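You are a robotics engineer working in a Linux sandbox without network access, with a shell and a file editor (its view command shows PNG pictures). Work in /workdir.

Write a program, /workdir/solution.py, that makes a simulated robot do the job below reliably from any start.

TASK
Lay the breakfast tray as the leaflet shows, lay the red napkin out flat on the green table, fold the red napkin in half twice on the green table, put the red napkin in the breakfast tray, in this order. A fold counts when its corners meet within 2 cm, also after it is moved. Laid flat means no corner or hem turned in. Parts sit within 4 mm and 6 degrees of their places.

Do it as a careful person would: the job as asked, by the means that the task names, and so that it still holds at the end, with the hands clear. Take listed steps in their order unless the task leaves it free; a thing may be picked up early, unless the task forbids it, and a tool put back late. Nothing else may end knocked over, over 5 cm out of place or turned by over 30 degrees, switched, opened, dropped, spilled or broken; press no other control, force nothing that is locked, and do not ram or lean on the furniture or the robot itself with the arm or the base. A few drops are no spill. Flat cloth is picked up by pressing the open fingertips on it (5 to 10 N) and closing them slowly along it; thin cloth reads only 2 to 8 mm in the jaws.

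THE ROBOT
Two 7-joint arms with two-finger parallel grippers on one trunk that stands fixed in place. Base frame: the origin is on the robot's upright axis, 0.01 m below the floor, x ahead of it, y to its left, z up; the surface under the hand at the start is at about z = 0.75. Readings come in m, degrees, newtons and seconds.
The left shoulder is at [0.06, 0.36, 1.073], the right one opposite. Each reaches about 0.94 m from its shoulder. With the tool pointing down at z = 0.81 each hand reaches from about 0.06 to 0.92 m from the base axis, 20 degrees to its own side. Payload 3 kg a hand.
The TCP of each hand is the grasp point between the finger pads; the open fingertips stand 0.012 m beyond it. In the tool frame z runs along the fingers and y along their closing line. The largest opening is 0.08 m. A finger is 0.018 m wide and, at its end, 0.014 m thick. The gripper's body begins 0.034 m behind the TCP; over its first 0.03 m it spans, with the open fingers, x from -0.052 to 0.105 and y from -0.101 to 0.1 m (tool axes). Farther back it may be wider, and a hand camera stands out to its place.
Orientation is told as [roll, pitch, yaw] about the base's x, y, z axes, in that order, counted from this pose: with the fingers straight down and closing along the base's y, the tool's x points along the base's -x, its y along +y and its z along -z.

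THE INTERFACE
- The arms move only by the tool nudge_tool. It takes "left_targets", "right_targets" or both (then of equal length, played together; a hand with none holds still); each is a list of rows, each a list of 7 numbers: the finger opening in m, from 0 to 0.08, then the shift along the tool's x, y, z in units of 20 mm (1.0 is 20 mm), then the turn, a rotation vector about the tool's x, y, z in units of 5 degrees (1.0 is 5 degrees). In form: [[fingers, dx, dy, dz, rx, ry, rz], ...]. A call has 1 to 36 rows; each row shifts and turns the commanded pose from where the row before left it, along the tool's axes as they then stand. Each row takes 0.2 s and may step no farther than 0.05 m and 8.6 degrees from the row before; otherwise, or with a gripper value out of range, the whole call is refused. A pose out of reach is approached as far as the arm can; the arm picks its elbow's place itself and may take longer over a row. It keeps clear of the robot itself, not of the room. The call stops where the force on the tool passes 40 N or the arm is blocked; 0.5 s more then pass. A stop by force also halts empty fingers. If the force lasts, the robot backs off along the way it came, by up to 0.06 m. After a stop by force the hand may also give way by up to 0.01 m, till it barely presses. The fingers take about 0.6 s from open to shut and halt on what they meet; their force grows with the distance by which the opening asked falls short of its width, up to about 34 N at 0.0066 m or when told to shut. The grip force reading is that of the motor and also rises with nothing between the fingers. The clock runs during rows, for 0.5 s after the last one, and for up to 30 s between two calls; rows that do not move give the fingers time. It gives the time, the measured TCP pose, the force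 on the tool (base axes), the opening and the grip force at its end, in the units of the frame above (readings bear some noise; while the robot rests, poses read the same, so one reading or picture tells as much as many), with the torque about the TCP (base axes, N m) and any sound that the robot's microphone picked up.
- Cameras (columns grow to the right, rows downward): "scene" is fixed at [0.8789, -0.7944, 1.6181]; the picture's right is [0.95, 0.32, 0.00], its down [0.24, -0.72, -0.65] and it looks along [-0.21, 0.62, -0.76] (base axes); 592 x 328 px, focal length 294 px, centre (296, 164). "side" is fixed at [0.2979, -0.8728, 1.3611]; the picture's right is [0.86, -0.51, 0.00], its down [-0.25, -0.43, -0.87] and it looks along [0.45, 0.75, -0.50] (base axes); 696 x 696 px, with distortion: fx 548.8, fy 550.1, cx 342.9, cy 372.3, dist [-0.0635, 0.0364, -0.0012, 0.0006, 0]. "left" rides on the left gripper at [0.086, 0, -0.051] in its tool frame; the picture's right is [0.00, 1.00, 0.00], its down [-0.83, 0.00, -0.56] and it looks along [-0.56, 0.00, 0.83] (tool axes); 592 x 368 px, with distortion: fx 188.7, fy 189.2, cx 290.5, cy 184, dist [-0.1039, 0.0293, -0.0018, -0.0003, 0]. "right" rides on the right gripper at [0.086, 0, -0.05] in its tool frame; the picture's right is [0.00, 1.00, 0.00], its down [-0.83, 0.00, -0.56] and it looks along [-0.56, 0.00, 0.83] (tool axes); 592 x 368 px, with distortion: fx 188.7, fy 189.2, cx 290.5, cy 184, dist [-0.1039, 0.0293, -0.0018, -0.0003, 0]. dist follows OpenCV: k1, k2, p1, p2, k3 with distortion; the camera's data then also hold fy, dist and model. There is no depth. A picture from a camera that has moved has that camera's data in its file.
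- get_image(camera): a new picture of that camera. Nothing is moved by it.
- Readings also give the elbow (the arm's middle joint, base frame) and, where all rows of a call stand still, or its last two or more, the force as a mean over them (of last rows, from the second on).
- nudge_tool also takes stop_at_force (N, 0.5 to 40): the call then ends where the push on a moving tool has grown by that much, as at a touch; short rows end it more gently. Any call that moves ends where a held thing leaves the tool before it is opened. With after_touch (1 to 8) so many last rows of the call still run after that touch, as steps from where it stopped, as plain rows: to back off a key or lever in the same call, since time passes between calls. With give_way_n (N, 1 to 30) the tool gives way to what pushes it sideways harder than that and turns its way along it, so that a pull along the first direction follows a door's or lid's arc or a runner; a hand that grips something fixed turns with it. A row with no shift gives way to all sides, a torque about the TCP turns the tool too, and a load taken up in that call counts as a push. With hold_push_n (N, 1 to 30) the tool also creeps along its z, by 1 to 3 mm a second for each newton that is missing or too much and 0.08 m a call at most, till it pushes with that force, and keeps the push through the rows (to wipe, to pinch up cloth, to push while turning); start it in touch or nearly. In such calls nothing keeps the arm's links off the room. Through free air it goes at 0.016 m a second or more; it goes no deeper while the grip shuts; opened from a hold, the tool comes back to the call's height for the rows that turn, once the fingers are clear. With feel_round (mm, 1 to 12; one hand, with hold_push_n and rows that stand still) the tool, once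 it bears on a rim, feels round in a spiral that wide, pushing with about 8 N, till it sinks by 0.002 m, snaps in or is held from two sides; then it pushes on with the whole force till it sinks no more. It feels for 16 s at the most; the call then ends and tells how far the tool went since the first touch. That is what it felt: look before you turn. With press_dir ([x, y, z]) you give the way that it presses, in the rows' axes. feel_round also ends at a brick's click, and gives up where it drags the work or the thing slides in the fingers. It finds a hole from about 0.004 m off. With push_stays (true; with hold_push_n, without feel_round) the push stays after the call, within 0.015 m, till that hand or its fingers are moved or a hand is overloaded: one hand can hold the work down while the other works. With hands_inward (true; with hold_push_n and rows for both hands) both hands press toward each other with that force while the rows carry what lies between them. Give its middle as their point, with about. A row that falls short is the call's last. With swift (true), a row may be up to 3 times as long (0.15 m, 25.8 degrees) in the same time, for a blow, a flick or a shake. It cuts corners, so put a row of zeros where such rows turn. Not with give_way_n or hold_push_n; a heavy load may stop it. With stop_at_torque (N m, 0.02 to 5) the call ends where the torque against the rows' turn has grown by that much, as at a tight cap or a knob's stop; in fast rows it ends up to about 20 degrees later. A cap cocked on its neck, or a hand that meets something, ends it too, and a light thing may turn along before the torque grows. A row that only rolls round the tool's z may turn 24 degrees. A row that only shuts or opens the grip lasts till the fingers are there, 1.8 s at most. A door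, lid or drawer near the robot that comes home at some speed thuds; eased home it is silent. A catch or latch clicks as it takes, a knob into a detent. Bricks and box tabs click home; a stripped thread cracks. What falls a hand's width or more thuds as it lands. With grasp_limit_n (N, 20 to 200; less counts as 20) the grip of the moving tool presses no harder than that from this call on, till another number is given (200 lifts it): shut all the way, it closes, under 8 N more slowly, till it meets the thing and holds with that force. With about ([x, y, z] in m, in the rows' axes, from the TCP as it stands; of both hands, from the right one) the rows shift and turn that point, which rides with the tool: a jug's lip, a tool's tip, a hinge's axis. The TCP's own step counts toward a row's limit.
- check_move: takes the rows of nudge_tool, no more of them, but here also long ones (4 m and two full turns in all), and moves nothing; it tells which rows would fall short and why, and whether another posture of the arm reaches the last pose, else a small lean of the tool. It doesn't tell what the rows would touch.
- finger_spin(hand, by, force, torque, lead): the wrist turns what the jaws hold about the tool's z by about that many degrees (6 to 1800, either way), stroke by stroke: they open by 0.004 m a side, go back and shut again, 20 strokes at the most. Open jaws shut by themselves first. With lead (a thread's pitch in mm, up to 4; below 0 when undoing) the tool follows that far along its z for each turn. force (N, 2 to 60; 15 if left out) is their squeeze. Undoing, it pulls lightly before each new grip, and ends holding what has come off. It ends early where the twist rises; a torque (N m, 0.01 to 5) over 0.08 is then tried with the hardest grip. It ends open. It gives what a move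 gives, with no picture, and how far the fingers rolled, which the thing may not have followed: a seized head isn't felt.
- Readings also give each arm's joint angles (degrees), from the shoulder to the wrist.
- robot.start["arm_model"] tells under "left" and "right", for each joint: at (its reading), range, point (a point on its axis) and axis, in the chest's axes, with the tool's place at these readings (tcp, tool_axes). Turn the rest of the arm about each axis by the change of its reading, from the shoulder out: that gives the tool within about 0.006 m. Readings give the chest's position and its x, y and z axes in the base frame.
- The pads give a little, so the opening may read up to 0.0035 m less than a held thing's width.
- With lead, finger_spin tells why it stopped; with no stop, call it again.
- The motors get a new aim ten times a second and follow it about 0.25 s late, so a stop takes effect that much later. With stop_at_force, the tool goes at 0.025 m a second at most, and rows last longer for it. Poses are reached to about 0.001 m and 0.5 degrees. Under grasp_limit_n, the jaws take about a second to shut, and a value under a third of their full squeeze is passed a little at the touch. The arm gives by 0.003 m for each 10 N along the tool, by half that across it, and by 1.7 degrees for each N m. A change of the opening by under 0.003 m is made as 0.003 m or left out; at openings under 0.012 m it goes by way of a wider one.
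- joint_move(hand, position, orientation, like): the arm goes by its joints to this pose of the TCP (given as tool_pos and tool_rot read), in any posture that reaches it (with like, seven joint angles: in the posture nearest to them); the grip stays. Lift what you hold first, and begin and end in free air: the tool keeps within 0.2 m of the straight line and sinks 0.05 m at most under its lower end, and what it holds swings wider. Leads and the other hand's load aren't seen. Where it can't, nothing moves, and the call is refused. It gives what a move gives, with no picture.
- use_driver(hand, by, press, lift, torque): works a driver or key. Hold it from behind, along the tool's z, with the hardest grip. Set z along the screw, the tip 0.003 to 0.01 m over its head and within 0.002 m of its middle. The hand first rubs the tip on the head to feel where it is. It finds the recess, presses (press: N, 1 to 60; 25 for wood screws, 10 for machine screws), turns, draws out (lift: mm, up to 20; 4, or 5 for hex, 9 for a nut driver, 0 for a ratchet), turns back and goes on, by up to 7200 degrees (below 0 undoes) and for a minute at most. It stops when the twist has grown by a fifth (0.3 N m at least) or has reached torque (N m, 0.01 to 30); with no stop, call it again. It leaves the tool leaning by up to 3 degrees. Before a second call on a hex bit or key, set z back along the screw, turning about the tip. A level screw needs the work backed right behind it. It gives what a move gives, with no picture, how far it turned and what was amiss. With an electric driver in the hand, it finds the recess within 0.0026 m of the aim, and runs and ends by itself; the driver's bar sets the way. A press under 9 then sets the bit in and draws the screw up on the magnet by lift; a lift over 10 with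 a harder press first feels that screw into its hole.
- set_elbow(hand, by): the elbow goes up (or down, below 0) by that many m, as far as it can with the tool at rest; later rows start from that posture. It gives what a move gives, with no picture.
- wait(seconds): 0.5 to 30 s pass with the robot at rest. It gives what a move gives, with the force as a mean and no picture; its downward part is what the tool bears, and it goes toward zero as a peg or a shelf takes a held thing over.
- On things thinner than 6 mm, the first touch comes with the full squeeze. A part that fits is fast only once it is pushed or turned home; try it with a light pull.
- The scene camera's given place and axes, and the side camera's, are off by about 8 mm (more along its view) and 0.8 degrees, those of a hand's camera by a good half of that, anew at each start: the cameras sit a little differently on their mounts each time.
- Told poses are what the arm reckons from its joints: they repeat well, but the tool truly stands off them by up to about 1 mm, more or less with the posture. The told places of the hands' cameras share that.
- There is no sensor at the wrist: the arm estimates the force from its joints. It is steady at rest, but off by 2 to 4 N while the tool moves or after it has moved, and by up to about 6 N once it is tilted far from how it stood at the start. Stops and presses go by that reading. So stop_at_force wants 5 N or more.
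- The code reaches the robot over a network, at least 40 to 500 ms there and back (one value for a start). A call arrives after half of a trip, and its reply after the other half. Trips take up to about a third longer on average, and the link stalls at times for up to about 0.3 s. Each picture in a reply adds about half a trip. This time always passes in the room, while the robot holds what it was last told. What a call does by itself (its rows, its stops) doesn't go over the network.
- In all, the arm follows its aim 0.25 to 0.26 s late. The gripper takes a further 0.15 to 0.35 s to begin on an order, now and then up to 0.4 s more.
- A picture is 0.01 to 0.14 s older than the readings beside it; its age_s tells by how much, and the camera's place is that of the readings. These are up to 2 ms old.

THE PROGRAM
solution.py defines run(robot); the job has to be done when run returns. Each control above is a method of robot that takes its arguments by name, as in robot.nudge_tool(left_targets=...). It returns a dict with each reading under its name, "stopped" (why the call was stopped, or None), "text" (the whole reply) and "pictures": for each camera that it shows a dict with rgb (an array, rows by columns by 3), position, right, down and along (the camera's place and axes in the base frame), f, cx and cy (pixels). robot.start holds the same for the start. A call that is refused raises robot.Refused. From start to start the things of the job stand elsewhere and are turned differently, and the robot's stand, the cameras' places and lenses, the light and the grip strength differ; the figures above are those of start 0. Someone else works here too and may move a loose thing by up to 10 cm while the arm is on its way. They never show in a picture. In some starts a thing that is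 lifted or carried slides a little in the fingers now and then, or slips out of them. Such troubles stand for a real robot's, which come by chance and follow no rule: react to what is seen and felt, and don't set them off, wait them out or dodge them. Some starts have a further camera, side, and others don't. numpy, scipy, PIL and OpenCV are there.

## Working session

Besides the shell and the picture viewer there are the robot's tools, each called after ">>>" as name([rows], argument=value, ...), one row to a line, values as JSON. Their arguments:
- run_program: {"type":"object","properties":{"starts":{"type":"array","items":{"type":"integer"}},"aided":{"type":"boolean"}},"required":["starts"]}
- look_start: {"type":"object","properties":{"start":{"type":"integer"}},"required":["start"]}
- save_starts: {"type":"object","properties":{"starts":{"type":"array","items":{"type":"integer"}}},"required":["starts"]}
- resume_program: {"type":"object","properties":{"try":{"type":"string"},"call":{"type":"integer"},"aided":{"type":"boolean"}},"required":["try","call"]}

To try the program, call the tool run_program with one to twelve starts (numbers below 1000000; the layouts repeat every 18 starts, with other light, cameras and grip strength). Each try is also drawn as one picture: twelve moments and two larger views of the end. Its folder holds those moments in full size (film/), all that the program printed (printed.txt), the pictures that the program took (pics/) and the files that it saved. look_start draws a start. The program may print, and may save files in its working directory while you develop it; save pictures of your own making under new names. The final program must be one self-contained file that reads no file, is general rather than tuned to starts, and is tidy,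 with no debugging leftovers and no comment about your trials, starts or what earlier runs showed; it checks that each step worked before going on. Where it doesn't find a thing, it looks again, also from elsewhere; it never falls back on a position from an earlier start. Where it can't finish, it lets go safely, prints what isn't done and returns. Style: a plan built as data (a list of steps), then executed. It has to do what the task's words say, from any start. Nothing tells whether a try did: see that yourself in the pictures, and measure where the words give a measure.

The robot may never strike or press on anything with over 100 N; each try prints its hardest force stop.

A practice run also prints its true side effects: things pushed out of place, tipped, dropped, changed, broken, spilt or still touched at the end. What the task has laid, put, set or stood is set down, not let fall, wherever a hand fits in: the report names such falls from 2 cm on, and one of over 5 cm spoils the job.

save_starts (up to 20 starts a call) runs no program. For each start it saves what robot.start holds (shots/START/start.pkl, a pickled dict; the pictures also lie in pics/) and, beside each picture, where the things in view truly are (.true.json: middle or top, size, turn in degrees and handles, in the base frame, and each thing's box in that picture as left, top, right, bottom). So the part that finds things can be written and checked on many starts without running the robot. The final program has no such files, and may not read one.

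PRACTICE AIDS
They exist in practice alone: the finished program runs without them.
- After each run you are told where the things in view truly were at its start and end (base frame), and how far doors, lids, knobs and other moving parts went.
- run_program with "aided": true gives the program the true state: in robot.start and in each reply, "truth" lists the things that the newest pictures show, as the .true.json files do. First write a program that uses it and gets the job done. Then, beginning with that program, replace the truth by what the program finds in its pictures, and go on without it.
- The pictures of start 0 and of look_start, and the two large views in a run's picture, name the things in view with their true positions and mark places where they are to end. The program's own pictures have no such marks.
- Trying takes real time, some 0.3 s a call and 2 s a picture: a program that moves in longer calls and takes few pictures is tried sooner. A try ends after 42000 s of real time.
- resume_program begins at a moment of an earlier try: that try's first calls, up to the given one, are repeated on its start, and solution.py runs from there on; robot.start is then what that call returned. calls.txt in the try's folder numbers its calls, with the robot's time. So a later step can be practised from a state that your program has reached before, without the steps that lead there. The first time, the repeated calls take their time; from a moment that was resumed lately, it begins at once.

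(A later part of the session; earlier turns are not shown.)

```bash
cd /workdir && cat src/10_base.py src/20_shapes.py src/30_view.py
```

```text
"""Lay the breakfast tray, then spread the napkin, fold it twice and put it in the tray.

The job is the list PLAN at the end of this file. Lengths are in metres and angles in degrees.
A tool pose is [x, y, z, roll, pitch, yaw] as the robot reads it; a frame is a 4 x 4 matrix.
"""
from collections import namedtuple
from contextlib import suppress
from copy import copy
from functools import cached_property
from itertools import islice, product

import cv2
import numpy as np
from scipy import ndimage
from scipy.optimize import least_squares
from scipy.spatial.distance import cdist
from scipy.spatial.transform import Rotation

HANDS = ("left", "right")
UP = np.array([0.0, 0.0, 1.0])


class Setback(Exception):
    """An attempt did not work out; the step may be tried again."""


class Undone(Setback):
    """The napkin has to be laid out afresh."""


# ---------------------------------------------------------------- geometry

def norm(v):
    return np.linalg.norm(v, axis=-1)


def unit(v):
    return v / np.maximum(norm(v), 1e-12)[..., None]


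def heading(angle):
    """The level unit vector that points that many degrees left of the base's x."""
    return np.array([np.cos(np.radians(angle)), np.sin(np.radians(angle)), 0.0])


def bearing(v):
    return np.degrees(np.arctan2(v[1], v[0]))


def wrapped(angle, middle=0.0, period=360.0):
    return (angle - middle + period / 2) % period - period / 2 + middle


def angle_between(a, b):
    return np.degrees(np.arccos(np.clip(np.sum(unit(a) * unit(b), -1), -1, 1)))


def frame(rotation, origin):
    result = np.eye(4)
    result[:3, :3], result[:3, 3] = rotation, origin
    return result


def level_frame(origin, yaw=0.0, tilt=0.0):
    """A frame whose z leans by tilt toward the heading yaw."""
    return frame(Rotation.from_euler("yz", [tilt, yaw], degrees=True).as_matrix(), origin)


def shifted(start, by):
    """The frame moved by by[:3] and turned about its own origin by the rotation vector by[3:]."""
    turn = cv2.Rodrigues(np.radians(np.asarray(by[3:6], float)))[0]
    return frame(turn @ start[:3, :3], start[:3, 3] + by[:3])


def inverse(f):
    return frame(f[:3, :3].T, -f[:3, :3].T @ f[:3, 3])


def placed(f, points):
    return np.asarray(points, float) @ f[:3, :3].T + f[:3, 3]


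def pose(position, yaw=0.0, lean=0.0, roll=0.0):
    """A tool pose. A positive lean tips the hand about its closing line, camera side up."""
    return np.array([*position, roll, lean, yaw], float)


def raised(p, by):
    result = np.array(p, float)
    result[2] += by
    return result


def at_height(p, z):
    return raised(p, z - p[2])


POINTING_DOWN = np.diag([-1.0, 1.0, -1.0])


def tool_frame(p):
    return frame(Rotation.from_euler("xyz", p[3:], degrees=True).as_matrix() @ POINTING_DOWN, p[:3])


def tool_pose(f):
    return np.r_[f[:3, 3], Rotation.from_matrix(f[:3, :3] @ POINTING_DOWN).as_euler("xyz", degrees=True)]


def tipped(p, toward, angle):
    """The tool pose with its fingers swung by this angle from straight down toward a level direction."""
    return tool_pose(shifted(tool_frame(p), np.r_[0, 0, 0, angle * unit(np.cross(toward, UP))]))


def carried(p, motion):
    """The tool pose after a level motion, given as a frame."""
    return np.r_[placed(motion, p[:3]), p[3:5], p[5] + bearing(motion[:, 0])]


def box(xs, ys, zs, spacing=1.0):
    """A lattice of points that fills the box with these ranges."""
    axes = [np.linspace(a, b, int(abs(b - a) / spacing) + 2) for a, b in (xs, ys, zs)]
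    return np.array(list(product(*axes)))


def circle(radius, z, count):
    """Points and counter-clockwise tangents of a level circle round the z axis."""
    a = np.linspace(0, 2 * np.pi, count, endpoint=False)
    return (np.c_[radius * np.cos(a), radius * np.sin(a), np.full(count, z)],
            np.c_[-np.sin(a), np.cos(a), np.zeros(count)])


# ---------------------------------------------------------------- shapes of the things

# An outline is what edges a shape shows to an eye: points, tangents (the inside lies to their
# left) and for each the change of colour on the way out; a cue of zeros stands for any change.
Outline = namedtuple("Outline", "points tangents cues")
ANY_CHANGE, BRIGHTER, GREENER = (0.0, 0.0, 0.0), (0.33, 0.33, 0.33), (-0.62, 1.0, 0.0)

FINGERTIP, PALM = 0.012, 0.0325
OPEN = 0.08
PAD_EDGES = 0.001 * np.array([
    [[9.3, 49.1, 9.2], [9.3, 38.8, 9.0]], [[9.2, 49.2, -6.0], [9.2, 49.4, 8.9]],
    [[-8.9, 40.0, -5.5], [-8.9, 49.3, -5.5]], [[-8.0, 40.1, 0.7], [-9.0, 40.0, -5.7]],
    [[-5.9, 39.8, 11.3], [-7.8, 39.8, 7.6]]])
HAND_BODY = np.vstack([box((-0.019, 0.019), (-0.104, 0.104), (-0.06, -0.034), 0.016),
                       box((-0.032, 0.032), (-0.104, 0.104), (-0.11, -0.07), 0.03),
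                       box((-0.052, -0.03), (-0.02, 0.02), (-0.083, -0.043), 0.016),
                       box((0.06, 0.108), (-0.02, 0.02), (-0.085, -0.046), 0.016),
                       box((-0.02, 0.02), (-0.088, 0.088), (-0.16, -0.13)),
                       box((-0.05, 0.05), (-0.06, 0.06), (-0.26, -0.14), 0.045)])
# The forearm's core and the wrist's underside, in a level frame at the top of the hand, x away from the shoulder.
FOREARM, FOREARM_RADIUS = np.vstack([[0, 0, 0], box((-0.36, -0.088), (-0.07, 0), (0, 0), 0.05)[::2]]), 0.055
UNDER_WRIST = box((-0.18, -0.02), (-0.13, 0.055), (-0.045, -0.045), 0.06)[::2]
LINE_OF_SIGHT = np.linspace([0.08, 0, -0.045], [0.03, 0, 0.0], 8)

TRAY_HALF = np.array([0.158, 0.124])
TRAY_TOP, TRAY_FLOOR = 0.018, 0.006
TRAY_BED, TRAY_BED_HALF = np.array([-0.034, 0.0, TRAY_FLOOR]), 0.118
WELLS = [(0.121, 0.080, 0.0265), (0.121, 0.020, 0.0215), (0.121, -0.036, 0.0225), (0.121, -0.088, 0.0175)]


def joined(pieces):
    """One outline from (points, tangents, cue) pieces."""
    return Outline(*(np.concatenate([np.broadcast_to(piece[k], piece[0].shape) for piece in pieces])
                     for k in range(3)))


def finger_points(gap):
    """Points that fill the two fingers, in the tool's frame."""
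    one = np.vstack([box((-0.009, 0.009), (0, 0.014), (-0.006, FINGERTIP)),
                     box((-0.01, 0.01), (0.01, 0.027), (-0.034, -0.022))]) + [0, gap / 2, 0]
    return np.vstack([one, one * [1, -1, 1]])


def pad_outline(eye):
    """The black pads of the fully open fingers, in the tool's frame."""
    pieces = []
    for (a, b), side in product(PAD_EDGES, (1, -1)):
        mirror = np.array([1, side, 1])
        pieces.append((np.linspace(a, b, 9)[2:-2] * mirror, unit(b - a) * mirror * side, BRIGHTER))
    return joined(pieces)


def tray_border(eye):
    pieces = []
    for out in map(heading, (0, 90, 180, 270)):
        along = np.cross(UP, out)
        depth, half = abs(out[:2]) @ TRAY_HALF, abs(along[:2]) @ TRAY_HALF - 0.01
        middle = out * depth + UP * (0.0 if eye @ out > depth else TRAY_TOP)
        pieces.append((np.linspace(middle - along * half, middle + along * half, 32), along, GREENER))
    return joined(pieces)


def well_rims(eye):
    rims = [(circle(radius, TRAY_TOP, 28), [x, y, 0]) for x, y, radius in WELLS]
    return joined([(points + middle, tangents, BRIGHTER) for (points, tangents), middle in rims])


def tray_outline(eye):
    return joined([tray_border(eye), well_rims(eye)])


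class Part:
    """A round part. Its frame has the origin at half height and z along the axis."""

    def __init__(self, name, colour, pieces, grip_height, lying, rim=True):
        """pieces: convex stretches of the profile as (radius, height) in mm; lying: (tilt, height)."""
        pieces = [0.001 * np.array(piece, float) for piece in pieces]
        self.name, self.colour, self.lying, self.rim = name, colour, lying, rim
        self.profile = np.concatenate(pieces)
        self.radius, self.height = self.profile.max(axis=0)
        self.grip = grip_height - self.height / 2
        self.skins = [np.concatenate([circle(r, z - self.height / 2, 60)[0] for r, z in piece])
                      for piece in pieces]
        self.skin = np.concatenate(self.skins)[::5]

    def width_at(self, z):
        return 2 * np.interp(z + self.height / 2, self.profile[:, 1], self.profile[:, 0])

    def sunk(self, depth):
        """What shows of the part when it sits that deep in a hollow."""
        twin = copy(self)
        floor = [-1, -1, depth - self.height / 2]
        twin.skins, twin.skin = [np.maximum(skin, floor) for skin in self.skins], np.maximum(self.skin, floor)
        return twin

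    def outline(self, eye):
        sight = unit(-eye)
        across = unit(np.cross(sight, [0.36, 0.48, 0.8]))
        plane = np.array([across, np.cross(across, sight)]).T

        def flat(points):
            return (1000 * (points - eye) @ plane / ((points - eye) @ sight)[:, None]).astype(np.float32)

        hulls = [skin[cv2.convexHull(flat(skin), returnPoints=False)[:, 0]] for skin in self.skins]
        pieces = []
        for hull in hulls:
            loop = np.vstack([hull, hull[:1]])
            run = np.r_[0, np.cumsum(norm(np.diff(flat(loop), axis=0)))]
            at = np.interp(np.linspace(0, run[-1], 56 // len(hulls), endpoint=False), run, range(len(loop)))
            k = at.astype(int)
            points = loop[k] + (loop[k + 1] - loop[k]) * (at - k)[:, None]
            steps = np.roll(points, -1, axis=0) - np.roll(points, 1, axis=0)
            shown = np.ones(len(points), bool)
            for other in (flat(h) for h in hulls if h is not hull):
                shown &= [cv2.pointPolygonTest(other, p.tolist(), False) < 0 for p in flat(points)]
            pieces.append((points[shown], unit(steps[shown]), ANY_CHANGE))
        if self.rim and eye[2] > self.height / 2:
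            pieces.append((*circle(self.profile[-1, 0], self.height / 2, 32), ANY_CHANGE))
        return joined(pieces)


EGG_PROFILE = [(21.5 * np.sin(a) * (1 + 0.125 * np.cos(a)), 28.5 * (1 - np.cos(a)))
               for a in np.linspace(0, np.pi, 31)]
GLASS = Part("juice glass", "blue", [[(25, 0), (28, 82)]], 0.066, (88, 0.0265))
CUP = Part("egg cup", "white", [[(20, 0), (20, 13), (12, 18)], [(12, 18), (20, 30), (23.5, 52)]],
           0.043, (86, 0.0217))
JAR = Part("honey jar", "gold", [[(19, 0), (21, 2), (21, 45), (20.3, 46)]], 0.036, (90, 0.021))
SHAKER = Part("salt shaker", "white", [[(16, 0), (16, 58), (10, 63), (4, 64)]], 0.046, (90, 0.016), rim=False)
EGG = Part("egg", "white", [EGG_PROFILE], 0.0335, (92, 0.0205), rim=False)
PARTS = (GLASS, CUP, JAR, SHAKER, EGG)
EGG_IN_REST = 0.036


# ---------------------------------------------------------------- pictures

class Mount:
    """Where a hand's camera is said to sit in the tool's frame, and how far off that it is."""

    def __init__(self, told):
        self.told, self.error = told, np.zeros(6)


def camera_frame(picture):
    axes = np.array([picture["right"], picture["down"], picture["along"]], float).T
    return frame(Rotation.from_matrix(axes).as_matrix(), picture["position"])


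def sample(image, pixels):
    """The image's values at these (column, row) places, interpolated."""
    flat = np.clip(pixels, -9, 9999).astype(np.float32).reshape(-1, 2)
    grid = np.resize(flat, (len(flat) // 512 + 1, 512, 2))
    values = cv2.remap(image, grid, None, cv2.INTER_LINEAR, borderMode=cv2.BORDER_REPLICATE)
    return values.reshape(-1, *image.shape[2:])[:len(flat)].reshape(pixels.shape[:-1] + image.shape[2:])


class View:
    """One picture with its camera, its edges and its colours."""

    def __init__(self, picture, mount=None, gap=OPEN):
        self.rgb = np.asarray(picture["rgb"], np.float32)
        self.told, self.mount, self.gap = camera_frame(picture), mount, gap
        self.focal = np.array([picture["f"], picture.get("fy", picture["f"])], float)
        self.centre = np.array([picture["cx"], picture["cy"]], float) - 0.5
        self.dist = np.array(picture.get("dist", np.zeros(5)), float)
        self.find_colours()
        self.settle()

    @cached_property
    def slopes(self):
        r, g, b = cv2.split(np.log(cv2.GaussianBlur(self.rgb, (0, 0), 0.8) + 15))
        tones = cv2.merge([(r + g + b) / 3, 2 * (r - g), 2 * (b - g)])
        return [cv2.Sobel(tones, cv2.CV_32F, dx, 1 - dx, scale=0.125) for dx in (1, 0)]

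    def find_colours(self):
        """A mask for each colour. Tints are counted from the table's green, which takes out the cast."""
        r, g, b = cv2.split(np.log(cv2.GaussianBlur(self.rgb, (0, 0), 0.7) + 4))
        table = (g - r > 0.1) & (g - b > 0.15)
        usual = [np.median(c[table]) for c in (r - g, b - g)] if table.sum() > 500 else [-0.24, -0.3]
        red, blue = r - g - np.float32(usual[0]), b - g - np.float32(usual[1])
        green = (red < 0.2) & (abs(blue) < 0.19) & (red + blue < 0.28)
        levels = np.clip(100 + 500 * red * green, 0, 255).astype(np.uint8)
        redder = red - (cv2.medianBlur(levels, 61) - 100.0) / 500 > 0.09
        cloth = (red > 0.5) & (blue > 0.14 - 0.6 * np.maximum(red - 0.8, 0))
        masks = {"green": green, "red": cloth,
                 "foreign": (redder | ~green) & ~cloth,
                 "blue": (blue > 0.15) & (red < blue - 0.05),
                 "gold": (red > 0.2) & (blue < -0.4),
                 "wood": (red > 0.45) & (blue < 0.14) & ~cloth,
                 "white": redder & (red < 0.6) & (blue > -0.15) & (blue < red + 0.05) | (g > np.log(250))}
        self.masks = {name: mask * np.uint8(255) for name, mask in masks.items()}

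    def settle(self):
        """Take up the mount's present error: place the camera and mask the hand in its picture."""
        self.frame = self.told
        self.clear = np.zeros(self.rgb.shape[:2], np.float32)
        self.clear[3:-3, 3:-3] = 1
        if self.mount:
            self.frame = self.told @ shifted(np.eye(4), self.mount.error)
            self.tool = self.told @ inverse(self.mount.told)
            half = self.gap / 2
            pad = box((-0.0095, 0.0095), (half, half + 0.014), (-0.007, FINGERTIP))
            shank = np.vstack([box((-0.01, 0.01), (half + 0.008, half + 0.016), (-0.007, -0.005)),
                               box((-0.011, 0.011), (half + 0.004, half + 0.028), (-0.04, -0.028))])
            shapes = [points * [1, side, 1] for points in (pad, shank) for side in (1, -1)]
            shapes += [box((-0.014, 0.014), (y, y + 0.02), (-0.06, -0.034)) for y in np.arange(-0.11, 0.1, 0.02)]
            for points in shapes:
                self.ignore(placed(self.tool, points))
        self.eye = self.frame[:3, 3]

    def ignore(self, points):
        """Mask what lies behind the convex thing that these points span."""
        hull = cv2.convexHull(np.round(self.project(points)).astype(np.int32))
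        cv2.fillConvexPoly(self.clear, hull, 0)
        cv2.polylines(self.clear, [hull], True, 0, 4)

    def pixels(self, points):
        """Where points given in the camera's own frame show."""
        depth = np.maximum(points[..., 2], 1e-3)
        x, y = points[..., 0] / depth, points[..., 1] / depth
        k1, k2, p1, p2, k3 = self.dist
        r = np.minimum(x * x + y * y, 9.0)
        scale = 1 + r * (k1 + r * (k2 + r * k3))
        return np.stack([x * scale + 2 * p1 * x * y + p2 * (r + 2 * x * x),
                         y * scale + 2 * p2 * x * y + p1 * (r + 2 * y * y)], -1) * self.focal + self.centre

    def project(self, points):
        return self.pixels(placed(inverse(self.frame), points))

    def shows(self, pixels):
        return sample(self.clear, pixels) > 0.99

    def colours(self, points):
        """For each colour, which of the points show in it; under "seen", which show at all."""
        pixels = self.project(points)
        seen = self.shows(pixels)
        return {"seen": seen, **{name: seen & (sample(mask, pixels) > 127) for name, mask in self.masks.items()}}

    def trace(self, points, tangents):
        """Pixels and outward normals of an outline given in the camera's frame."""
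        pixels = self.pixels(points)
        along = unit(self.pixels(points + 0.0005 * tangents) - pixels)
        return pixels, np.stack([-along[..., 1], along[..., 0]], -1)

    def support(self, shape, where, shifts=np.zeros((1, 3))):
        """How much of the shape's outline lies on edges, and how much of it shows, for each shift."""
        outline = shape(placed(inverse(where), self.eye))
        to_camera = inverse(self.frame)
        points = placed(to_camera, placed(where, outline.points) + shifts[:, None])
        pixels, out = self.trace(points, outline.tangents @ (to_camera @ where)[:3, :3].T)
        gx, gy = (sample(slope, pixels) for slope in self.slopes)
        across = norm(gx * out[..., :1] + gy * out[..., 1:])
        along = norm(gx * out[..., 1:] - gy * out[..., :1])
        shown = self.shows(pixels) & (sample(self.masks["red"], pixels - 2.5 * out) < 128)
        strength = np.maximum(across - 2 * along, 0) / (across + 0.04)
        return (strength * shown).mean(axis=1), shown.mean(axis=1)

    def match(self, outline, to_camera, reach):
        """The strongest edge within reach pixels of each outline point: place, normal and weight."""
        pixels, out = self.trace(placed(to_camera, outline.points), outline.tangents @ to_camera[:3, :3].T)
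        steps = np.arange(-reach - 3, reach + 3.01, 0.5)
        line = pixels[:, None] + out[:, None] * steps[:, None]
        sideways = out[:, None, ::-1] * [1, -1]
        profile = np.mean([sample(self.rgb, line + k * sideways) for k in (-1.5, -0.5, 0.5, 1.5)], axis=0)
        slope, relative = (2 * ndimage.gaussian_filter1d(p, 1.5, axis=1, order=1)[:, 5:-5]
                           for p in (profile, 80 * np.log(profile + 25)))
        strength = np.where(outline.cues.any(axis=1)[:, None], np.sum(slope * outline.cues[:, None], -1),
                            norm(relative))
        rows, k = np.arange(len(pixels)), strength[:, 1:-1].argmax(axis=1) + 1
        before, peak, after = (strength[rows, k + i] for i in (-1, 0, 1))
        found = (peak > np.maximum(before, after)) & (peak > 1.5)
        offset = steps[5:-5][k] + found * 0.25 * (before - after) / np.minimum(before - 2 * peak + after, -1e-6)
        return pixels + out * offset[:, None], out, found * np.minimum(peak / 6, 1)


def support(views, shape, where, shifts=np.zeros((1, 3))):
    """The share of the shape's outline that lies on edges in these views, for each shift."""
    on_edges, shown = np.sum([view.support(shape, where, shifts) for view in views], axis=0)
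    return on_edges / np.maximum(shown, 0.6)


def fit(terms, spread, reaches):
    """The numbers, each about its spread from zero, that bring outlines onto the pictures' edges.

    A term is (view, shape, to_camera), where to_camera(numbers) is the shape's frame in the camera's.
    """
    spread = np.asarray(spread, float)
    numbers = np.zeros(len(spread))
    for reach in reaches:
        matches = []
        for view, shape, to_camera in terms:
            where = to_camera(numbers * spread)
            outline = shape(inverse(where)[:3, 3])
            edges, out, weight = view.match(outline, where, reach)
            use = (weight > 0) & (view.shows(edges) | (shape is pad_outline))
            matches.append((view, to_camera, outline.points[use], edges[use], out[use] * weight[use, None]))
        soft = max(reach / 6, 0.5)

        def misses(x):
            miss = np.concatenate([np.sum((view.pixels(placed(to_camera(x * spread), points)) - edges) * out, 1)
                                   for view, to_camera, points, edges, out in matches])
            return np.r_[np.sign(miss) * soft * np.sqrt(np.log1p((miss / soft) ** 2)), x]

        numbers = least_squares(misses, numbers, ftol=1e-4, xtol=1e-4, max_nfev=15).x
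    return numbers * spread


def refined(views, shape, where, spread, reaches=(3, 2)):
    """The frame near where in which the shape fits the views best."""
    terms = [(view, shape, lambda x, back=inverse(view.frame): back @ shifted(where, x)) for view in views]
    return shifted(where, fit(terms, spread, reaches))
```

```bash
cd /workdir && cat src/40_world.py src/50_arms.py
```

```text
# ---------------------------------------------------------------- finding things

class Chart:
    """A level grid of cells with, for each colour, the number of views that show it there."""

    def __init__(self, views, where, half, cell):
        self.frame, self.half, self.cell = where, np.asarray(half, float), cell
        cells = np.indices(np.round(2 * self.half / cell).astype(int) + 1)
        self.points = self.point(np.moveaxis(cells, 0, -1))
        colours = [view.colours(self.points) for view in views]
        self.count = {name: np.sum([c[name] for c in colours], axis=0, dtype=np.int16) for name in colours[0]}
        self.bare = self.count["green"] > 0
        self.covered = ~self.bare & (self.count["seen"] > 0)
        nearest = np.argmin([np.where(c["seen"], norm(self.points - view.eye), np.inf)
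                             for c, view in zip(colours, views)], axis=0)
        self.closest = {name: np.choose(nearest, [c[name] for c in colours]) for name in colours[0]}
        self.rgb = np.choose(nearest[..., None], [sample(view.rgb, view.project(self.points)) for view in views])
        self.cloth = self.covered & (2 * self.count["red"] > self.count["seen"])

    def point(self, cells):
        flat = np.asarray(cells, float) * self.cell - self.half
        return placed(self.frame, np.concatenate([flat, np.zeros_like(flat[..., :1])], -1))

    def cells(self, points):
        return (placed(inverse(self.frame), points)[..., :2] + self.half) / self.cell

    def read(self, layer, points, outside=0):
        cells = np.round(self.cells(points)).astype(int)
        inside = np.clip(cells, 0, np.array(layer.shape) - 1)
        return np.where((inside == cells).all(-1), layer[inside[..., 0], inside[..., 1]], outside)

    def distance_to(self, mask):
        return ndimage.distance_transform_edt(~mask) * self.cell if mask.any() else np.ones(mask.shape)

    def depth_in(self, mask):
        """How far each cell lies inside the mask; below zero, outside."""
        return self.distance_to(~mask) - self.distance_to(mask)

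    def opened(self, mask, radius):
        """The mask without whatever is narrower than twice the radius."""
        return mask & (self.distance_to(self.distance_to(~mask) > radius) <= radius + self.cell)

    def rectangle(self, mask):
        """The smallest rectangle round the mask: its frame, x along the short side, and half sizes."""
        corners = self.point(cv2.boxPoints(cv2.minAreaRect(np.argwhere(mask).astype(np.float32))))
        short, long = sorted(np.diff(corners[:3], axis=0), key=norm)
        return level_frame(corners.mean(axis=0), wrapped(bearing(short), 0, 180)), norm([short, long]) / 2


def patches(mask):
    """The connected patches of a mask, the largest first."""
    labels, _ = ndimage.label(mask)
    sizes = np.bincount(labels.ravel())[1:]
    return [labels == k + 1 for k in np.argsort(-sizes)[:24]]


def square_of_shifts(reach, step):
    ticks = np.arange(-reach, reach + step / 2, step)
    return np.array(list(product(ticks, ticks, [0.0])))


def best_shift(views, shape, where, shifts):
    scores = support(views, shape, where, shifts)
    return scores.max(), shifted(where, np.r_[shifts[scores.argmax()], 0, 0, 0])


MOUNT_SPREAD = [0.006] * 3 + [0.5] * 3


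def pad_term(view, error):
    return view, pad_outline, lambda x: inverse(view.mount.told @ shifted(np.eye(4), error(x)))


def calibrate_on_pads(views):
    """Find how far a hand's camera sits off its told place from where it shows the open fingers."""
    mount, outline = views[0].mount, pad_outline(None)
    errors = box(*[(-0.016, 0.016)] * 3, 0.0013)
    back = inverse(mount.told)
    pixels, out = views[0].trace(placed(back, outline.points) - errors[:, None], outline.tangents @ back[:3, :3].T)
    light = np.log(np.max([view.rgb.mean(axis=2) for view in views], axis=0) + 10)
    contrast = np.minimum(sample(light, pixels + 2.5 * out) - sample(light, pixels - 2.5 * out), 0.5)
    rough = np.r_[errors[contrast.mean(axis=1).argmax()], 0, 0, 0]
    mount.error = rough + fit([pad_term(view, lambda x: rough + x) for view in views], MOUNT_SPREAD, (4, 2))
    for view in views:
        view.settle()


def calibrate_on_tray(views, tray):
    """Refine both cameras' mounts and the tray's frame together; gives the latter."""
    mounts = list({id(view.mount): view.mount for view in views}.values())
    terms = []
    for view in views:
        def error(x, mount=view.mount):
            return mount.error + x[6:].reshape(-1, 6)[mounts.index(mount)]

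        def to_camera(x, view=view, error=error):
            return inverse(view.told @ shifted(np.eye(4), error(x))) @ shifted(tray, x)

        terms += [pad_term(view, error), (view, tray_outline, to_camera)]
    found = fit(terms, [0.01, 0.01, 0.01, 0, 0, 2] + MOUNT_SPREAD * len(mounts), (5, 2.5))
    for mount, change in zip(mounts, found[6:].reshape(-1, 6)):
        mount.error = mount.error + change
    for view in views:
        view.settle()
    return shifted(tray, found)


def find_table(views, height):
    """The green table's frame and half sizes."""
    chart = Chart(views, level_frame([0.7, 0, height]), (0.7, 1.0), 0.005)
    green = patches(chart.opened(2 * chart.count["green"] > chart.count["seen"], 0.012))
    if not green or green[0].sum() * chart.cell ** 2 < 0.1:
        raise Setback("the green table is not in view")
    return chart.rectangle(green[0])


def find_tray(views, chart):
    """The tray's frame: on the table under its middle, x toward the wells."""
    found = patches(chart.opened(chart.covered & ~chart.cloth, 0.03))
    if not found:
        raise Setback("the tray is not in view")
    crosswise, _ = chart.rectangle(max(found, key=lambda patch: (chart.count["wood"][patch] > 0).sum()))
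    shifts = np.vstack([square_of_shifts(0.018, 0.003) + UP * z for z in np.arange(-0.03, 0.031, 0.01)])
    _, tray = max((best_shift(views, tray_border, crosswise @ level_frame([0, 0, 0], 90 + turn), shifts)
                   for turn in (-2, 0, 2)), key=lambda result: result[0])
    tray = refined(views, tray_border, tray, [0.02, 0.02, 0.02, 0, 0, 3], (6, 3))
    tray = max((tray, tray @ level_frame([0, 0, 0], 180)), key=lambda f: support(views, well_rims, f)[0])
    if support(views, tray_border, tray)[0] < 0.3:
        raise Setback("the tray is not in view")
    return tray


def on_surface(part, point, direction=None):
    """The frame of a part that stands on this point or, given its top's direction, lies there."""
    if direction is None:
        return level_frame(point + UP * part.height / 2)
    return level_frame(point + UP * part.lying[1], direction, part.lying[0])


def likeness(views, part, where):
    """How well edges and colour agree with the part being in this frame, from 0 to 1."""
    colours = [view.colours(placed(where, 0.7 * part.skin)) for view in views]
    seen = sum((c["seen"] & ~c["red"]).sum() for c in colours)
    share = sum(c[part.colour].sum() for c in colours) / max(seen, 0.3 * len(part.skin))
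    return support(views, part.outline, where)[0] * min(1.0, 0.3 + 2 * share)


def is_propped(views, egg):
    """Whether there is a rest, and not the bare table, round the foot of an upright egg."""
    colours = [view.colours(placed(egg, circle(0.025, 0.014 - EGG_IN_REST, 24)[0])) for view in views]
    return np.mean([c["green"] for c in colours]) < 0.15


def best_lie(views, part, spots, fallen=False):
    """The likeliest frame of the part with its middle over one of the spots, and its likeness."""
    middle = spots.mean(axis=0)
    lies = [level_frame(middle + UP * EGG_IN_REST) if part is EGG else on_surface(part, middle)]
    if part is EGG or fallen:
        lies += [on_surface(part, middle, direction) for direction in range(0, 360, 20)]
    tried = [best_shift(views, part.outline, lie, spots - middle) for lie in lies]
    results = []
    for _, where in tried[:1] + sorted(tried[1:], key=lambda result: -result[0])[:2]:
        where = refined(views, part.outline, where, [0.004, 0.004, 0, 0, 0, 20], (3, 2, 2))
        if part is not EGG or where[2, 2] < 0.5 or is_propped(views, where):
            results.append((likeness(views, part, where) * (1 if part is EGG or where[2, 2] > 0.5 else 0.8), where))
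    return max(results, key=lambda result: result[0])


def find_parts(views, places, parts, least, fallen):
    """The frames of those of the parts that show at these places, each a set of points of the ground."""
    guesses = [(*best_lie(views, part, spots, fallen), part) for part, spots in product(parts, places)]
    frames = {}
    for score, where, part in sorted(guesses, key=lambda guess: -guess[0]):
        if score > least and part not in frames and all(norm(f[:2, 3] - where[:2, 3]) > 0.032
                                                        for f in frames.values()):
            frames[part] = where
    return frames


# ---------------------------------------------------------------- moving the arms

ROW_TIME, MAX_ROWS = 0.2, 36
SIDE = {"left": 1.0, "right": -1.0}
MIDDLE_YAW = {"left": -60.0, "right": 60.0}
WRIST_BEHIND_TCP, WRIST_OFFSET, WRIST_REACH = 0.207, 0.088, (0.235, 0.705)
# A posture is the range in which the elbow stands outward of the line to the hand, and joint angles like it.
ELBOW_UP, ELBOW_OUT = ((-0.03, 0.06), [5, 10, 5, 105, 0, 70]), ((0.08, 0.25), [-55, 35, 85, 105, -35, 80])
SQUEEZE = 21


def other(hand):
    return HANDS[1 - HANDS.index(hand)]


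class Arms:
    """Moves the tools through poses given in the base frame, and takes the hands' pictures."""

    def __init__(self, robot):
        self.robot = robot
        self.state = robot.wait(seconds=0.5)
        self.aim = {hand: self.measured(hand) for hand in HANDS}
        self.gap = {hand: self.opening(hand) for hand in HANDS}
        self.mount = {}
        for hand in HANDS:
            picture = robot.get_image(camera=hand)["pictures"][hand]
            self.mount[hand] = Mount(inverse(tool_frame(self.aim[hand])) @ camera_frame(picture))
        chest = frame(np.array(self.state["chest axes"]).T, self.state["chest position"])
        self.shoulder = {"left": placed(chest, [0.06, 0.36, 0]), "right": placed(chest, [0.06, -0.36, 0])}

    def measured(self, hand):
        return self.unwound(hand, np.r_[self.state[hand + "_tool_pos"], self.state[hand + "_tool_rot"]])

    def opening(self, hand):
        return float(np.clip(self.state[hand + "_finger_gap"], 0, OPEN))

    def shut(self, hand):
        """Shut the fingers gently; gives the width of what is between them."""
        self.jaws({hand: 0.0}, grasp_limit_n=SQUEEZE)
        return self.opening(hand)

    def force(self, hand):
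        return np.array(self.state[hand + "_force"], float)

    @staticmethod
    def unwound(hand, p):
        """The pose with its yaw counted the way round that this wrist can turn."""
        return np.r_[p[:5], wrapped(p[5], MIDDLE_YAW[hand])]

    def outward(self, hand, p):
        """The level line from the shoulder to this point or pose."""
        return at_height(p[:3] - self.shoulder[hand], 0)

    def ease(self, hand, p):
        """About how far the pose lies within the arm's range; below zero it is out of reach."""
        tool = tool_frame(p)
        pointing = tool[:3, 2]
        flange = tool[:3, 3] - WRIST_BEHIND_TCP * pointing - self.shoulder[hand]
        outward = unit(flange - (flange @ pointing) * pointing)
        stretch = norm(flange - WRIST_OFFSET * outward)
        twist = np.degrees(np.arctan2(tool[:3, 1] @ outward, -tool[:3, 0] @ outward))
        twist = abs(wrapped(twist + 45 * np.sign(MIDDLE_YAW[hand])))
        forearm = np.degrees(np.arccos(np.clip((stretch ** 2 + 0.0476) / (0.786 * stretch), -1, 1)))
        bend = angle_between(flange - WRIST_OFFSET * outward, pointing) - forearm - 12
        return min(stretch - WRIST_REACH[0], WRIST_REACH[1] - stretch, (145 - twist) / 500, (bend + 22) / 500)

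    def wrist_frame(self, hand, p):
        flange = placed(tool_frame(p), [0, 0, -WRIST_BEHIND_TCP])
        return level_frame(flange, bearing(flange - self.shoulder[hand]))

    def gap_between(self, poses):
        """About how far the hands and the forearms stay apart in these poses."""
        hands = [placed(tool_frame(p), HAND_BODY) for p in poses.values()]
        forearms = [placed(self.wrist_frame(hand, p), FOREARM)[:, :2] for hand, p in poses.items()]
        return min(cdist(*hands).min(), cdist(*forearms).min() - 2 * FOREARM_RADIUS)

    def set_elbow(self, hand, posture):
        """Undo the drift of the elbow, so that the forearms keep apart; the tool ends where it is."""
        ((least, most), joints), p = posture, self.aim[hand]
        outward = SIDE[hand] * heading(bearing(self.outward(hand, p)) + 90)
        if not least < (self.state[hand + "_elbow"] - self.shoulder[hand]) @ outward < most:
            with suppress(self.robot.Refused):
                self.state = self.robot.joint_move(hand=hand, position=p[:3].tolist(), orientation=p[3:].tolist(),
                                                   like=joints + [self.state[hand + "_joint angles"][6]])
                self.aim[hand] = self.measured(hand)

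    def steps(self, paths, speed):
        """For each hand, its aim and then one pose a row along its path; the hands keep time."""
        stops = {hand: [self.aim[hand]] + [self.unwound(hand, p) for p in path] for hand, path in paths.items()}
        legs = np.array([np.diff(way, axis=0) for way in stops.values()])
        rows = np.maximum(norm(legs[..., :3]) / (speed * ROW_TIME), abs(legs[..., 3:]).sum(-1) / 8.4)
        counts = np.maximum(np.ceil(rows.max(axis=0) - 1e-6), 1).astype(int)
        return {hand: np.vstack([way[0]] + [np.linspace(a, b, n + 1)[1:] for a, b, n in zip(way, way[1:], counts)])
                for hand, way in stops.items()}

    def rows(self, hand, poses):
        frames = [tool_frame(p) for p in poses]
        changes = [inverse(a) @ b for a, b in zip(frames, frames[1:])]
        return [np.r_[self.gap[hand], change[:3, 3] / 0.02,
                      Rotation.from_matrix(change[:3, :3]).as_rotvec(degrees=True) / 5].tolist()
                for change in changes]

    def can_follow(self, paths):
        targets = {}
        for hand, poses in self.steps(paths, 0.24).items():
            some = np.unique(np.linspace(0, len(poses) - 1, MAX_ROWS).round().astype(int))
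            targets[hand + "_targets"] = self.rows(hand, poses[some])
        return "would fall short" not in self.robot.check_move(**targets)["text"]

    def follow(self, paths, speed, **options):
        """Play the paths; gives why the robot stopped on the way, or None. A small shortfall is made good."""
        steps = self.steps(paths, speed)
        for first in range(0, len(next(iter(steps.values()))) - 1, MAX_ROWS):
            chunk = {hand: poses[first:first + MAX_ROWS + 1] for hand, poses in steps.items()}
            short = self.play(chunk, options)
            if short and not self.state["stopped"] and all(norm((self.aim[hand] - poses[-1])[:3]) < 0.06
                                                           for hand, poses in chunk.items()):
                short = self.play(self.steps({hand: poses[-1:] for hand, poses in chunk.items()}, 0.05), options)
            if self.state["stopped"] or short:
                return self.state["stopped"] or "the arm fell short"
        return None

    def play(self, steps, options):
        """Make one call of these steps; tells whether an arm fell short."""
        self.state = self.robot.nudge_tool(
            **{hand + "_targets": self.rows(hand, poses) for hand, poses in steps.items()}, **options)
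        arrived = [self.take_aim(hand, poses) for hand, poses in steps.items()]
        return not all(arrived) and "out of reach" in self.state["text"]

    def take_aim(self, hand, poses):
        """Keep track of the commanded pose after a call; tells whether the tool got to the last pose."""
        now = self.measured(hand)
        miss = now - poses[-1]
        close = norm(miss[:3]) < 0.003 and norm(miss[3:]) < 1.5 and not self.state["stopped"]
        self.aim[hand] = poses[-1] + (0.15 if close else 1.0) * miss
        return norm(miss[:3]) < 0.012 and norm(miss[3:]) < 5

    def move(self, paths, speed=0.24, **options):
        stopped = self.follow(paths, speed, **options)
        if stopped:
            raise Setback(stopped)

    def go(self, hand, *poses, speed=0.24):
        self.move({hand: poses}, speed)

    def touch(self, hand, goal, force=6, speed=0.012):
        """Move toward the goal till the tool meets something; tells whether it did."""
        return self.follow({hand: [goal]}, speed, stop_at_force=force) is not None

    def jaws(self, gaps, rows=1, pause=0, slides=None, **options):
        """After a pause of rows, bring the fingers of these hands to these openings over so many rows,
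        while the hands slide that far along their closing lines."""
        targets = {}
        for hand, gap in gaps.items():
            table = np.zeros((pause + rows, 7))
            table[:, 0] = np.r_[[self.gap[hand]] * pause, np.linspace(self.opening(hand), gap, rows + 1)[1:]]
            table[pause:, 2] = slides[hand] / rows / 0.02 if slides else 0
            targets[hand + "_targets"] = table.tolist()
        self.state = self.robot.nudge_tool(**targets, **options)
        self.gap.update(gaps)
        self.aim.update({hand: self.measured(hand) for hand in slides or ()})

    def rest(self, seconds):
        self.state = self.robot.wait(seconds=seconds)

    def look(self, hand):
        return View(self.robot.get_image(camera=hand)["pictures"][hand], self.mount[hand], self.opening(hand))
```

```bash
cd /workdir && cat src/60_bench.py src/80_cloth.py
```

```text
# ---------------------------------------------------------------- the workplace

TALL, LOW, HEAP = 0.28, 0.02, 0.07
OVER_THINGS = 0.13
STANDPOINTS = [[(0.0, 0.0, 0.34), (0.09, 0.08, 0.34)],
               [(-0.06, -0.08, 0.3), (0.12, 0.0, 0.24)],
               [(-0.05, 0.14, 0.24), (0.12, 0.15, 0.24), (0.0, -0.12, 0.34)]]


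class Bench:
    """The arms, and what is known of the table and of the things on it."""

    def __init__(self, robot):
        self.robot, self.arms = robot, Arms(robot)
        self.table = self.table_half = self.tray = self.chart = self.heights = None
        self.views, self.parts, self.laid, self.tried = [], {}, set(), []
        self.napkin, self.creases, self.last_held, self.vain_lifts = None, np.zeros(2), [], 0

    @property
    def top(self):
        return self.table[2, 3]

    def get_bearings(self):
        """Find the table and the tray, and calibrate the hands' cameras."""
        arms = self.arms
        if min(arms.gap.values()) < OPEN:
            arms.jaws(dict.fromkeys(HANDS, OPEN))
        first = [arms.look(hand) for hand in HANDS]
        scene = View(self.robot.get_image(camera="scene")["pictures"]["scene"])
        self.table, self.table_half = find_table(first + [scene], 0.75)
        views = self.look_from_above()
        for pair in zip(first, views):
            calibrate_on_pads(pair)
        self.table, self.table_half = find_table(views, self.top)
        tray = find_tray(views, Chart(views, self.table, self.table_half - 0.02, 0.003))
        views += self.look_at_tray(tray)
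        self.tray = calibrate_on_tray(views, tray)
        if support(views[2:], tray_outline, self.tray)[0] < 0.3:
            raise Setback("the tray could not be measured")
        self.table, self.table_half = find_table(views[:2], self.tray[2, 3])
        self.map_table(views[:2])

    def look_from_above(self, ahead=0.0, aside=0.0, height=0.34):
        x, y = min(self.table[0, 3] - 0.08, 0.56) + ahead, self.table[1, 3] + 0.02 + aside
        self.travel({hand: pose([x - (hand == "right") * max(ahead, 0), y + 0.24 * SIDE[hand], self.top + height],
                                0, 20) for hand in HANDS})
        return [self.arms.look(hand) for hand in HANDS]

    def look_at_tray(self, tray):
        views = []
        for point, yaw, lean in (([0.05, 0, 0.15], 0, 15), ([0.06, 0.05, 0.13], 60, 0)):
            self.arms.go("right", pose(placed(tray, point), bearing(tray[:, 0]) + yaw, lean))
            views.append(self.arms.look("right"))
        return views

    def survey(self, standpoints):
        """Look over the whole table, measure the tray and chart what stands where."""
        views = [view for standpoint in standpoints for view in self.look_from_above(*standpoint)]
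        if support(views, tray_border, self.tray)[0] < 0.4:
            tray = find_tray(views, Chart(views, self.table, self.table_half - 0.02, 0.003))
            tray[2, 3] = self.top
            self.note_tray(tray)
        close = self.look_at_tray(self.tray)
        for view, part in product(close, self.laid):
            view.ignore(placed(self.parts[part], part.skin))
        _, tray = best_shift(close, tray_outline, self.tray, square_of_shifts(0.006, 0.001))
        self.note_tray(refined(close, tray_outline, tray, [0.003, 0.003, 0, 0, 0, 1], (4, 2)))
        self.map_table(views)

    def follow_tray(self, views):
        """Measure the tray anew by what shows of its border, in case it was nudged."""
        turned = [self.tray @ level_frame([0, 0, 0], turn) for turn in range(-9, 10, 3)]
        score, tray = max((best_shift(views, tray_border, tray, square_of_shifts(0.045, 0.003)) for tray in turned),
                          key=lambda result: result[0])
        if score < 0.25:
            raise Setback("the tray is not in view")
        self.note_tray(refined(views, tray_border, tray, [0.005, 0.005, 0, 0, 0, 2], (4, 2)))
        self.map_table(self.views)

    def note_tray(self, tray):
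        for part in self.laid:
            self.parts[part] = tray @ inverse(self.tray) @ self.parts[part]
        self.tray = tray

    def map_table(self, views):
        """Chart the table: how high the tray, the leaflet and other things stand on it."""
        self.views = views
        self.chart = chart = Chart(views, self.table, self.table_half - 0.012, 0.003)
        in_tray = placed(inverse(self.tray), chart.points)[..., :2]
        self.on_tray = (abs(in_tray) < TRAY_HALF + 0.004).all(-1)
        hollow = (abs(in_tray - TRAY_BED[:2]) < TRAY_BED_HALF).all(-1)
        hollow |= np.any([norm(in_tray - well[:2]) < 0.004 for well in WELLS], axis=0)
        self.ground = np.select([hollow, self.on_tray], [TRAY_FLOOR, TRAY_TOP])
        others = ndimage.binary_fill_holes(~chart.bare & ~chart.cloth & ~self.on_tray) & ~chart.cloth
        self.tall = others & (chart.distance_to(chart.opened(others, 0.05)) < 0.025)
        leaning = np.minimum(LOW + 3.2 * chart.cell * np.cumsum(self.tall, axis=0), TALL)
        low = chart.opened(others & chart.covered & (chart.distance_to(chart.cloth) > 0.025), 0.006)
        self.fixed = np.select([self.tall, low], [leaning, LOW], self.ground)
        self.note_heights()

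    def note_heights(self, without=None):
        """Make the maps of what a hand must stay above: with a narrow and with a wide berth."""
        heights = self.fixed.astype(np.float32)
        for part, where in sorted(self.parts.items(), key=lambda item: item[0] is not without):
            skin = placed(where, part.skin)
            apart = norm((self.chart.points - where[:3, 3])[..., :2]) - norm((skin - where[:3, 3])[:, :2]).max()
            if part is not without:
                heights[apart < 0] = skin[:, 2].max() - self.top
            elif skin[:, 2].min() < self.top + 0.003:
                heights[(apart < 0.03) & ~self.tall & ~self.on_tray] = 0
        self.heights = [cv2.dilate(heights, cv2.getStructuringElement(cv2.MORPH_ELLIPSE, (n, n))) for n in (3, 7, 13)]

    def clearance(self, points, berth=0):
        return (points[..., 2] - self.top - self.chart.read(self.heights[berth], points)).min()

    def room(self, hand, p):
        """By how much the pose is within reach, and the hand and its wrist clear of things and of the wall behind."""
        body = np.vstack([placed(tool_frame(p), HAND_BODY), placed(self.arms.wrist_frame(hand, p), UNDER_WRIST)])
        return min(self.arms.ease(hand, p), self.clearance(body, 1) - 0.008, self.before_wall(body).min())

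    def before_wall(self, points):
        return self.table_half[0] - 0.005 - (points - self.table[:3, 3]) @ self.table[:3, 0]

    def within_edges(self, points):
        return (self.table_half - abs(placed(inverse(self.table), points)[..., :2])).min(axis=-1)

    def reaching(self, hand, point, yaw):
        """The pose at this point with the fingers down, or leaning no more than it takes to have room there."""
        upright, outward = pose(point, yaw), self.arms.outward(hand, point)
        if self.room(hand, upright) > 0.004:
            return upright
        poses = [pose(point, yaw, lean) for lean in sorted(range(-18, 25, 3), key=abs)]
        if point[2] > self.top + 0.09 and norm(outward) > 0.5:
            poses += [tipped(upright, outward, tilt) for tilt in range(3, 61, 3)]
        return max(poses, key=lambda p: min(self.room(hand, p), 0.006))

    def times_tried(self, p):
        """How often fingers have stood about like this of late, to no avail."""
        return sum(norm(q[:2] - p[:2]) < 0.025 and abs(wrapped(q[5] - p[5], 0, 180)) < 25 for q in self.tried)

    def aloft(self, hand, p, height):
        """The pose raised to at least this height, and moved in or out as far as the arm needs there."""
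        up, outward = at_height(p, max(p[2], self.top + height)), np.r_[unit(self.arms.outward(hand, p)), 0, 0, 0]
        return max((up + by * outward for by in (0, 0.02, -0.02, 0.04, -0.04)),
                   key=lambda q: min(self.arms.ease(hand, q), 0.005))

    def route(self, hand, goal, height):
        """Up, across and down to the goal, in a bow toward the robot if something tall is in the way."""
        start, goal = self.arms.aim[hand], self.arms.unwound(hand, goal)
        up, over = (self.aloft(hand, p, height) for p in (start, goal))
        for bow in (0.0, 0.06, 0.12, 0.2):
            back = np.r_[-bow * self.table[:3, 0], 0, 0, 0]
            way = [up, 0.8 * up + 0.2 * over + back, 0.2 * up + 0.8 * over + back, over]
            passed = np.vstack([np.linspace(a, b, 8)[1:] for a, b in zip(way, way[1:])])[2:-3]
            if self.heights is None or min(self.clearance(placed(tool_frame(p), HAND_BODY), 1) for p in passed) > 0:
                break
        return way + [goal]

    def travel(self, goals, height=OVER_THINGS, speed=0.24):
        self.arms.move({hand: self.route(hand, goal, height) for hand, goal in goals.items()}, speed)

    def parked(self, hand):
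        return pose([0.36, min(0.54 * SIDE[hand], max(self.table[1, 3] + 0.6, 0.36)), self.top + 0.34])

    def send(self, hand, goal, **options):
        """Bring one hand to the goal and the other one out of its way."""
        idle = other(hand)
        if norm(self.arms.aim[idle][:2] - goal[:2]) < 0.3:
            self.travel({idle: self.parked(idle)})
        self.travel({hand: goal, idle: self.parked(idle)}, **options)


# ---------------------------------------------------------------- seeing the napkin

NAPKIN, DIAGONAL = 0.368, 0.52
EDGE_STEP = 0.002
SQUARE_ENOUGH = 0.3

# A corner's sides are the directions in which the outline leaves it: onward and backward.
# Its squareness, from 0 to 1, is how much it looks like one of the napkin's own corners lying flat.
Corner = namedtuple("Corner", "point sides squareness")
# A quadrangle's corners are front left, back left, back right and front right; each side follows its corner.
# Its tips are the outline's farthest points toward them. The outline strays that far from its sides,
# and by its bluntness from its corners.
Quadrangle = namedtuple("Quadrangle", "corners sides tips stray bluntness")


def line_through(points):
    middle = points.mean(axis=0)
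    direction = np.linalg.svd(points - middle, full_matrices=False)[2][0]
    return middle, direction * np.sign(direction @ (points[-1] - points[0]))


def crossing(first, second):
    """Where two lines meet, each a point and a direction."""
    (a, along_a), (b, along_b) = first, second
    return a + along_a * np.linalg.lstsq(np.c_[along_a, -along_b], b - a, rcond=None)[0][0]


class Sheet:
    """The napkin's outline as it shows from above."""

    def __init__(self, bench, views):
        surface = shifted(bench.table, [0, 0, 0.002, 0, 0, 0])
        self.views = views
        self.chart = chart = Chart(views, surface, bench.table_half + 0.05, 0.002)
        red = chart.opened(chart.closest["red"] & ~chart.bare, 0.002)
        blurred = chart.closest["wood"] & (chart.distance_to(chart.bare) < 0.007) & (chart.distance_to(red) < 0.007)
        found = patches(ndimage.binary_fill_holes(~chart.opened(~(red | blurred), 0.004)))
        if not found or found[0].sum() * chart.cell ** 2 < 0.05 * NAPKIN ** 2:
            raise Setback("the napkin is nowhere to be seen")
        self.mask = found[0]
        self.openness = self.mask.sum() * (chart.cell / NAPKIN) ** 2
        self.middle = at_height(chart.points[self.mask].mean(axis=0), bench.top)
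        self.edge = self.sharpened(self.traced())
        self.depth = chart.depth_in(self.mask)
        shade = np.log(chart.rgb[..., 0] + 10)
        self.creases = abs(cv2.GaussianBlur(shade, (0, 0), 1) - cv2.GaussianBlur(shade, (0, 0), 2))
        angles = angle_between(*(np.roll(self.edge, k, axis=0) - self.edge for k in (14, -14)))
        peaks = (angles == ndimage.minimum_filter1d(angles, 21, mode="wrap")) & (angles < 150)
        corners = [self.corner_at(k) for k in np.flatnonzero(peaks)]
        self.corners = [c for c in corners if np.cross(*c.sides)[2] > 0]

    def traced(self):
        """Evenly spaced points counter-clockwise round the mask."""
        cells = cv2.findContours(self.mask.astype(np.uint8), cv2.RETR_EXTERNAL, cv2.CHAIN_APPROX_NONE)[0][0]
        loop = ndimage.gaussian_filter1d(self.chart.point(cells[:, 0, ::-1]), 1, axis=0, mode="wrap")
        run = np.r_[0, np.cumsum(norm(np.diff(loop, axis=0)))]
        return np.array([np.interp(np.arange(0, run[-1], EDGE_STEP), run, c) for c in loop.T]).T

    def sharpened(self, edge):
        """The outline moved to where the colour is midway between the napkin's and that of the ground."""
        out = np.cross(unit(np.roll(edge, -2, axis=0) - np.roll(edge, 2, axis=0)), UP)
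        across = edge[:, None] + out[:, None] * np.linspace(-0.0075, 0.0075, 16)[:, None]
        r, g, _ = sample(self.chart.rgb, self.chart.cells(across)[..., ::-1]).T
        redness = (r - g) / (r + g + 10)
        share = np.clip((redness - redness[-1] + 0.005) / (abs(redness[0] - redness[-1]) + 0.01), 0, 1)
        return edge + out * 0.016 * (share.mean(axis=0)[:, None] - 0.5)

    def corner_at(self, k):
        """The corner at this point of the outline, judged near its tip and, as that may be bent, farther off."""
        near = (norm(self.chart.points - self.edge[k]) < 0.08) & (self.depth > 0.009)
        roughness = max(np.percentile(self.creases[near], 95) - 0.015, 0) if near.any() else 0.1
        readings = []
        for first, last, trust in ((4, 24, 1.0), (18, 42, 0.75)):
            runs = [self.edge[(k + way * np.arange(first, last)) % len(self.edge)] for way in (1, -1)]
            lines = [line_through(run) for run in runs]
            meeting, sides = crossing(*lines), np.array([along for _, along in lines])
            waviness = max(norm(np.cross(run - middle, along)).max() for run, (middle, along) in zip(runs, lines))
            flaws = [(angle_between(*sides) - 90) / 18, norm(meeting - self.edge[k]) / (first * EDGE_STEP),
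                     waviness / 0.006, roughness / 0.025]
            squareness = trust * np.exp(-norm(flaws) ** 2)
            if squareness > SQUARE_ENOUGH or not readings:
                readings.append(Corner(meeting if squareness > SQUARE_ENOUGH else self.edge[k], sides, squareness))
        return max(readings, key=lambda corner: corner.squareness)

    def quadrangle(self, facing):
        """The four-sided figure closest to the outline, with its front about toward this heading."""
        rough, _ = self.chart.rectangle(self.mask)
        rough = level_frame(rough[:3, 3], wrapped(bearing(rough[:, 0]), facing, 90))
        tips = [(placed(inverse(rough), self.edge) @ heading(way)).argmax() for way in (45, 135, 225, 315)]
        starts, ends, strays = [], [], []
        for first, last in zip(tips, np.roll(tips, -1)):
            side = np.roll(self.edge, -first, axis=0)[8:max((last - first) % len(self.edge) - 8, 12)]
            middle, along = line_through(side)
            out = np.cross(along, UP)
            offsets = (side - middle) @ out
            starts.append((middle + out * np.median(offsets[:20]), along))
            ends.append((middle + out * np.median(offsets[-20:]), along))
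            strays.append(abs(offsets).max())
        corners = np.array([crossing(starts[k], ends[k - 1]) for k in range(4)])
        return Quadrangle(corners, norm(np.roll(corners, -1, axis=0) - corners), self.edge[tips], max(strays),
                          cdist(corners, self.edge).min(axis=1))

    def pinch_site(self, point, yaw, gap):
        """The place nearest to the point where both open fingertips stand on the cloth, or None."""
        sites = point + square_of_shifts(0.09, 0.002)
        footprint = box((-0.011, 0.011), (-gap / 2 - 0.013, gap / 2 + 0.013), (0, 0), 0.05)[::2]
        depths = self.chart.read(self.depth, sites[:, None] + placed(level_frame([0, 0, 0], yaw), footprint))
        sites = sites[depths.min(axis=1) > 0.003]
        return sites[norm(sites - point).argmin()] if len(sites) else None


def is_rectangle(quadrangle, length, width, tolerance):
    return max(quadrangle.stray, *abs(quadrangle.sides - [length, width] * 2)) < tolerance


def is_flat(sheet):
    """Whether the napkin lies at its full size. A corner may curl up, if it shows in full from some side."""
    corners, sides, _, stray, bluntness = sheet.quadrangle(0)
    spans = (sides[:2] + sides[2:]) / 2
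    shown = sheet.chart.read(sheet.chart.count["red"], corners + 0.006 * unit(sheet.middle - corners)) > 0
    return (spans.mean() > NAPKIN - 0.006 and spans.min() > NAPKIN - 0.009 and stray < 0.012
            and (bluntness < np.where(shown, 0.015, 0.009)).all())


def look_at_napkin(bench):
    """Look down from both sides on where the napkin was last; if it isn't there, find it and look again."""
    arms = bench.arms
    arms.gap.update(dict.fromkeys(HANDS, OPEN))
    yaw = bearing(bench.table[:, 0])
    for _ in range(3):
        if bench.napkin is None:
            views = [view for standpoint in STANDPOINTS[0] for view in bench.look_from_above(*standpoint)]
            bench.napkin = Sheet(bench, views).middle
        expected, bench.napkin = bench.napkin, None
        above = np.r_[np.clip(expected[:2], (0.4, -0.13), (0.66, 0.16)), bench.top + 0.36]
        bench.travel({hand: bench.reaching(hand, above + 0.19 * side * heading(yaw + 90), yaw - 90 * side)
                      for hand, side in SIDE.items()})
        sheet = Sheet(bench, [arms.look(hand) for hand in HANDS])
        bench.napkin = sheet.middle
        if norm(sheet.middle - expected) < 0.12:
            return sheet
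    raise Setback("the napkin does not stay where it is")
```

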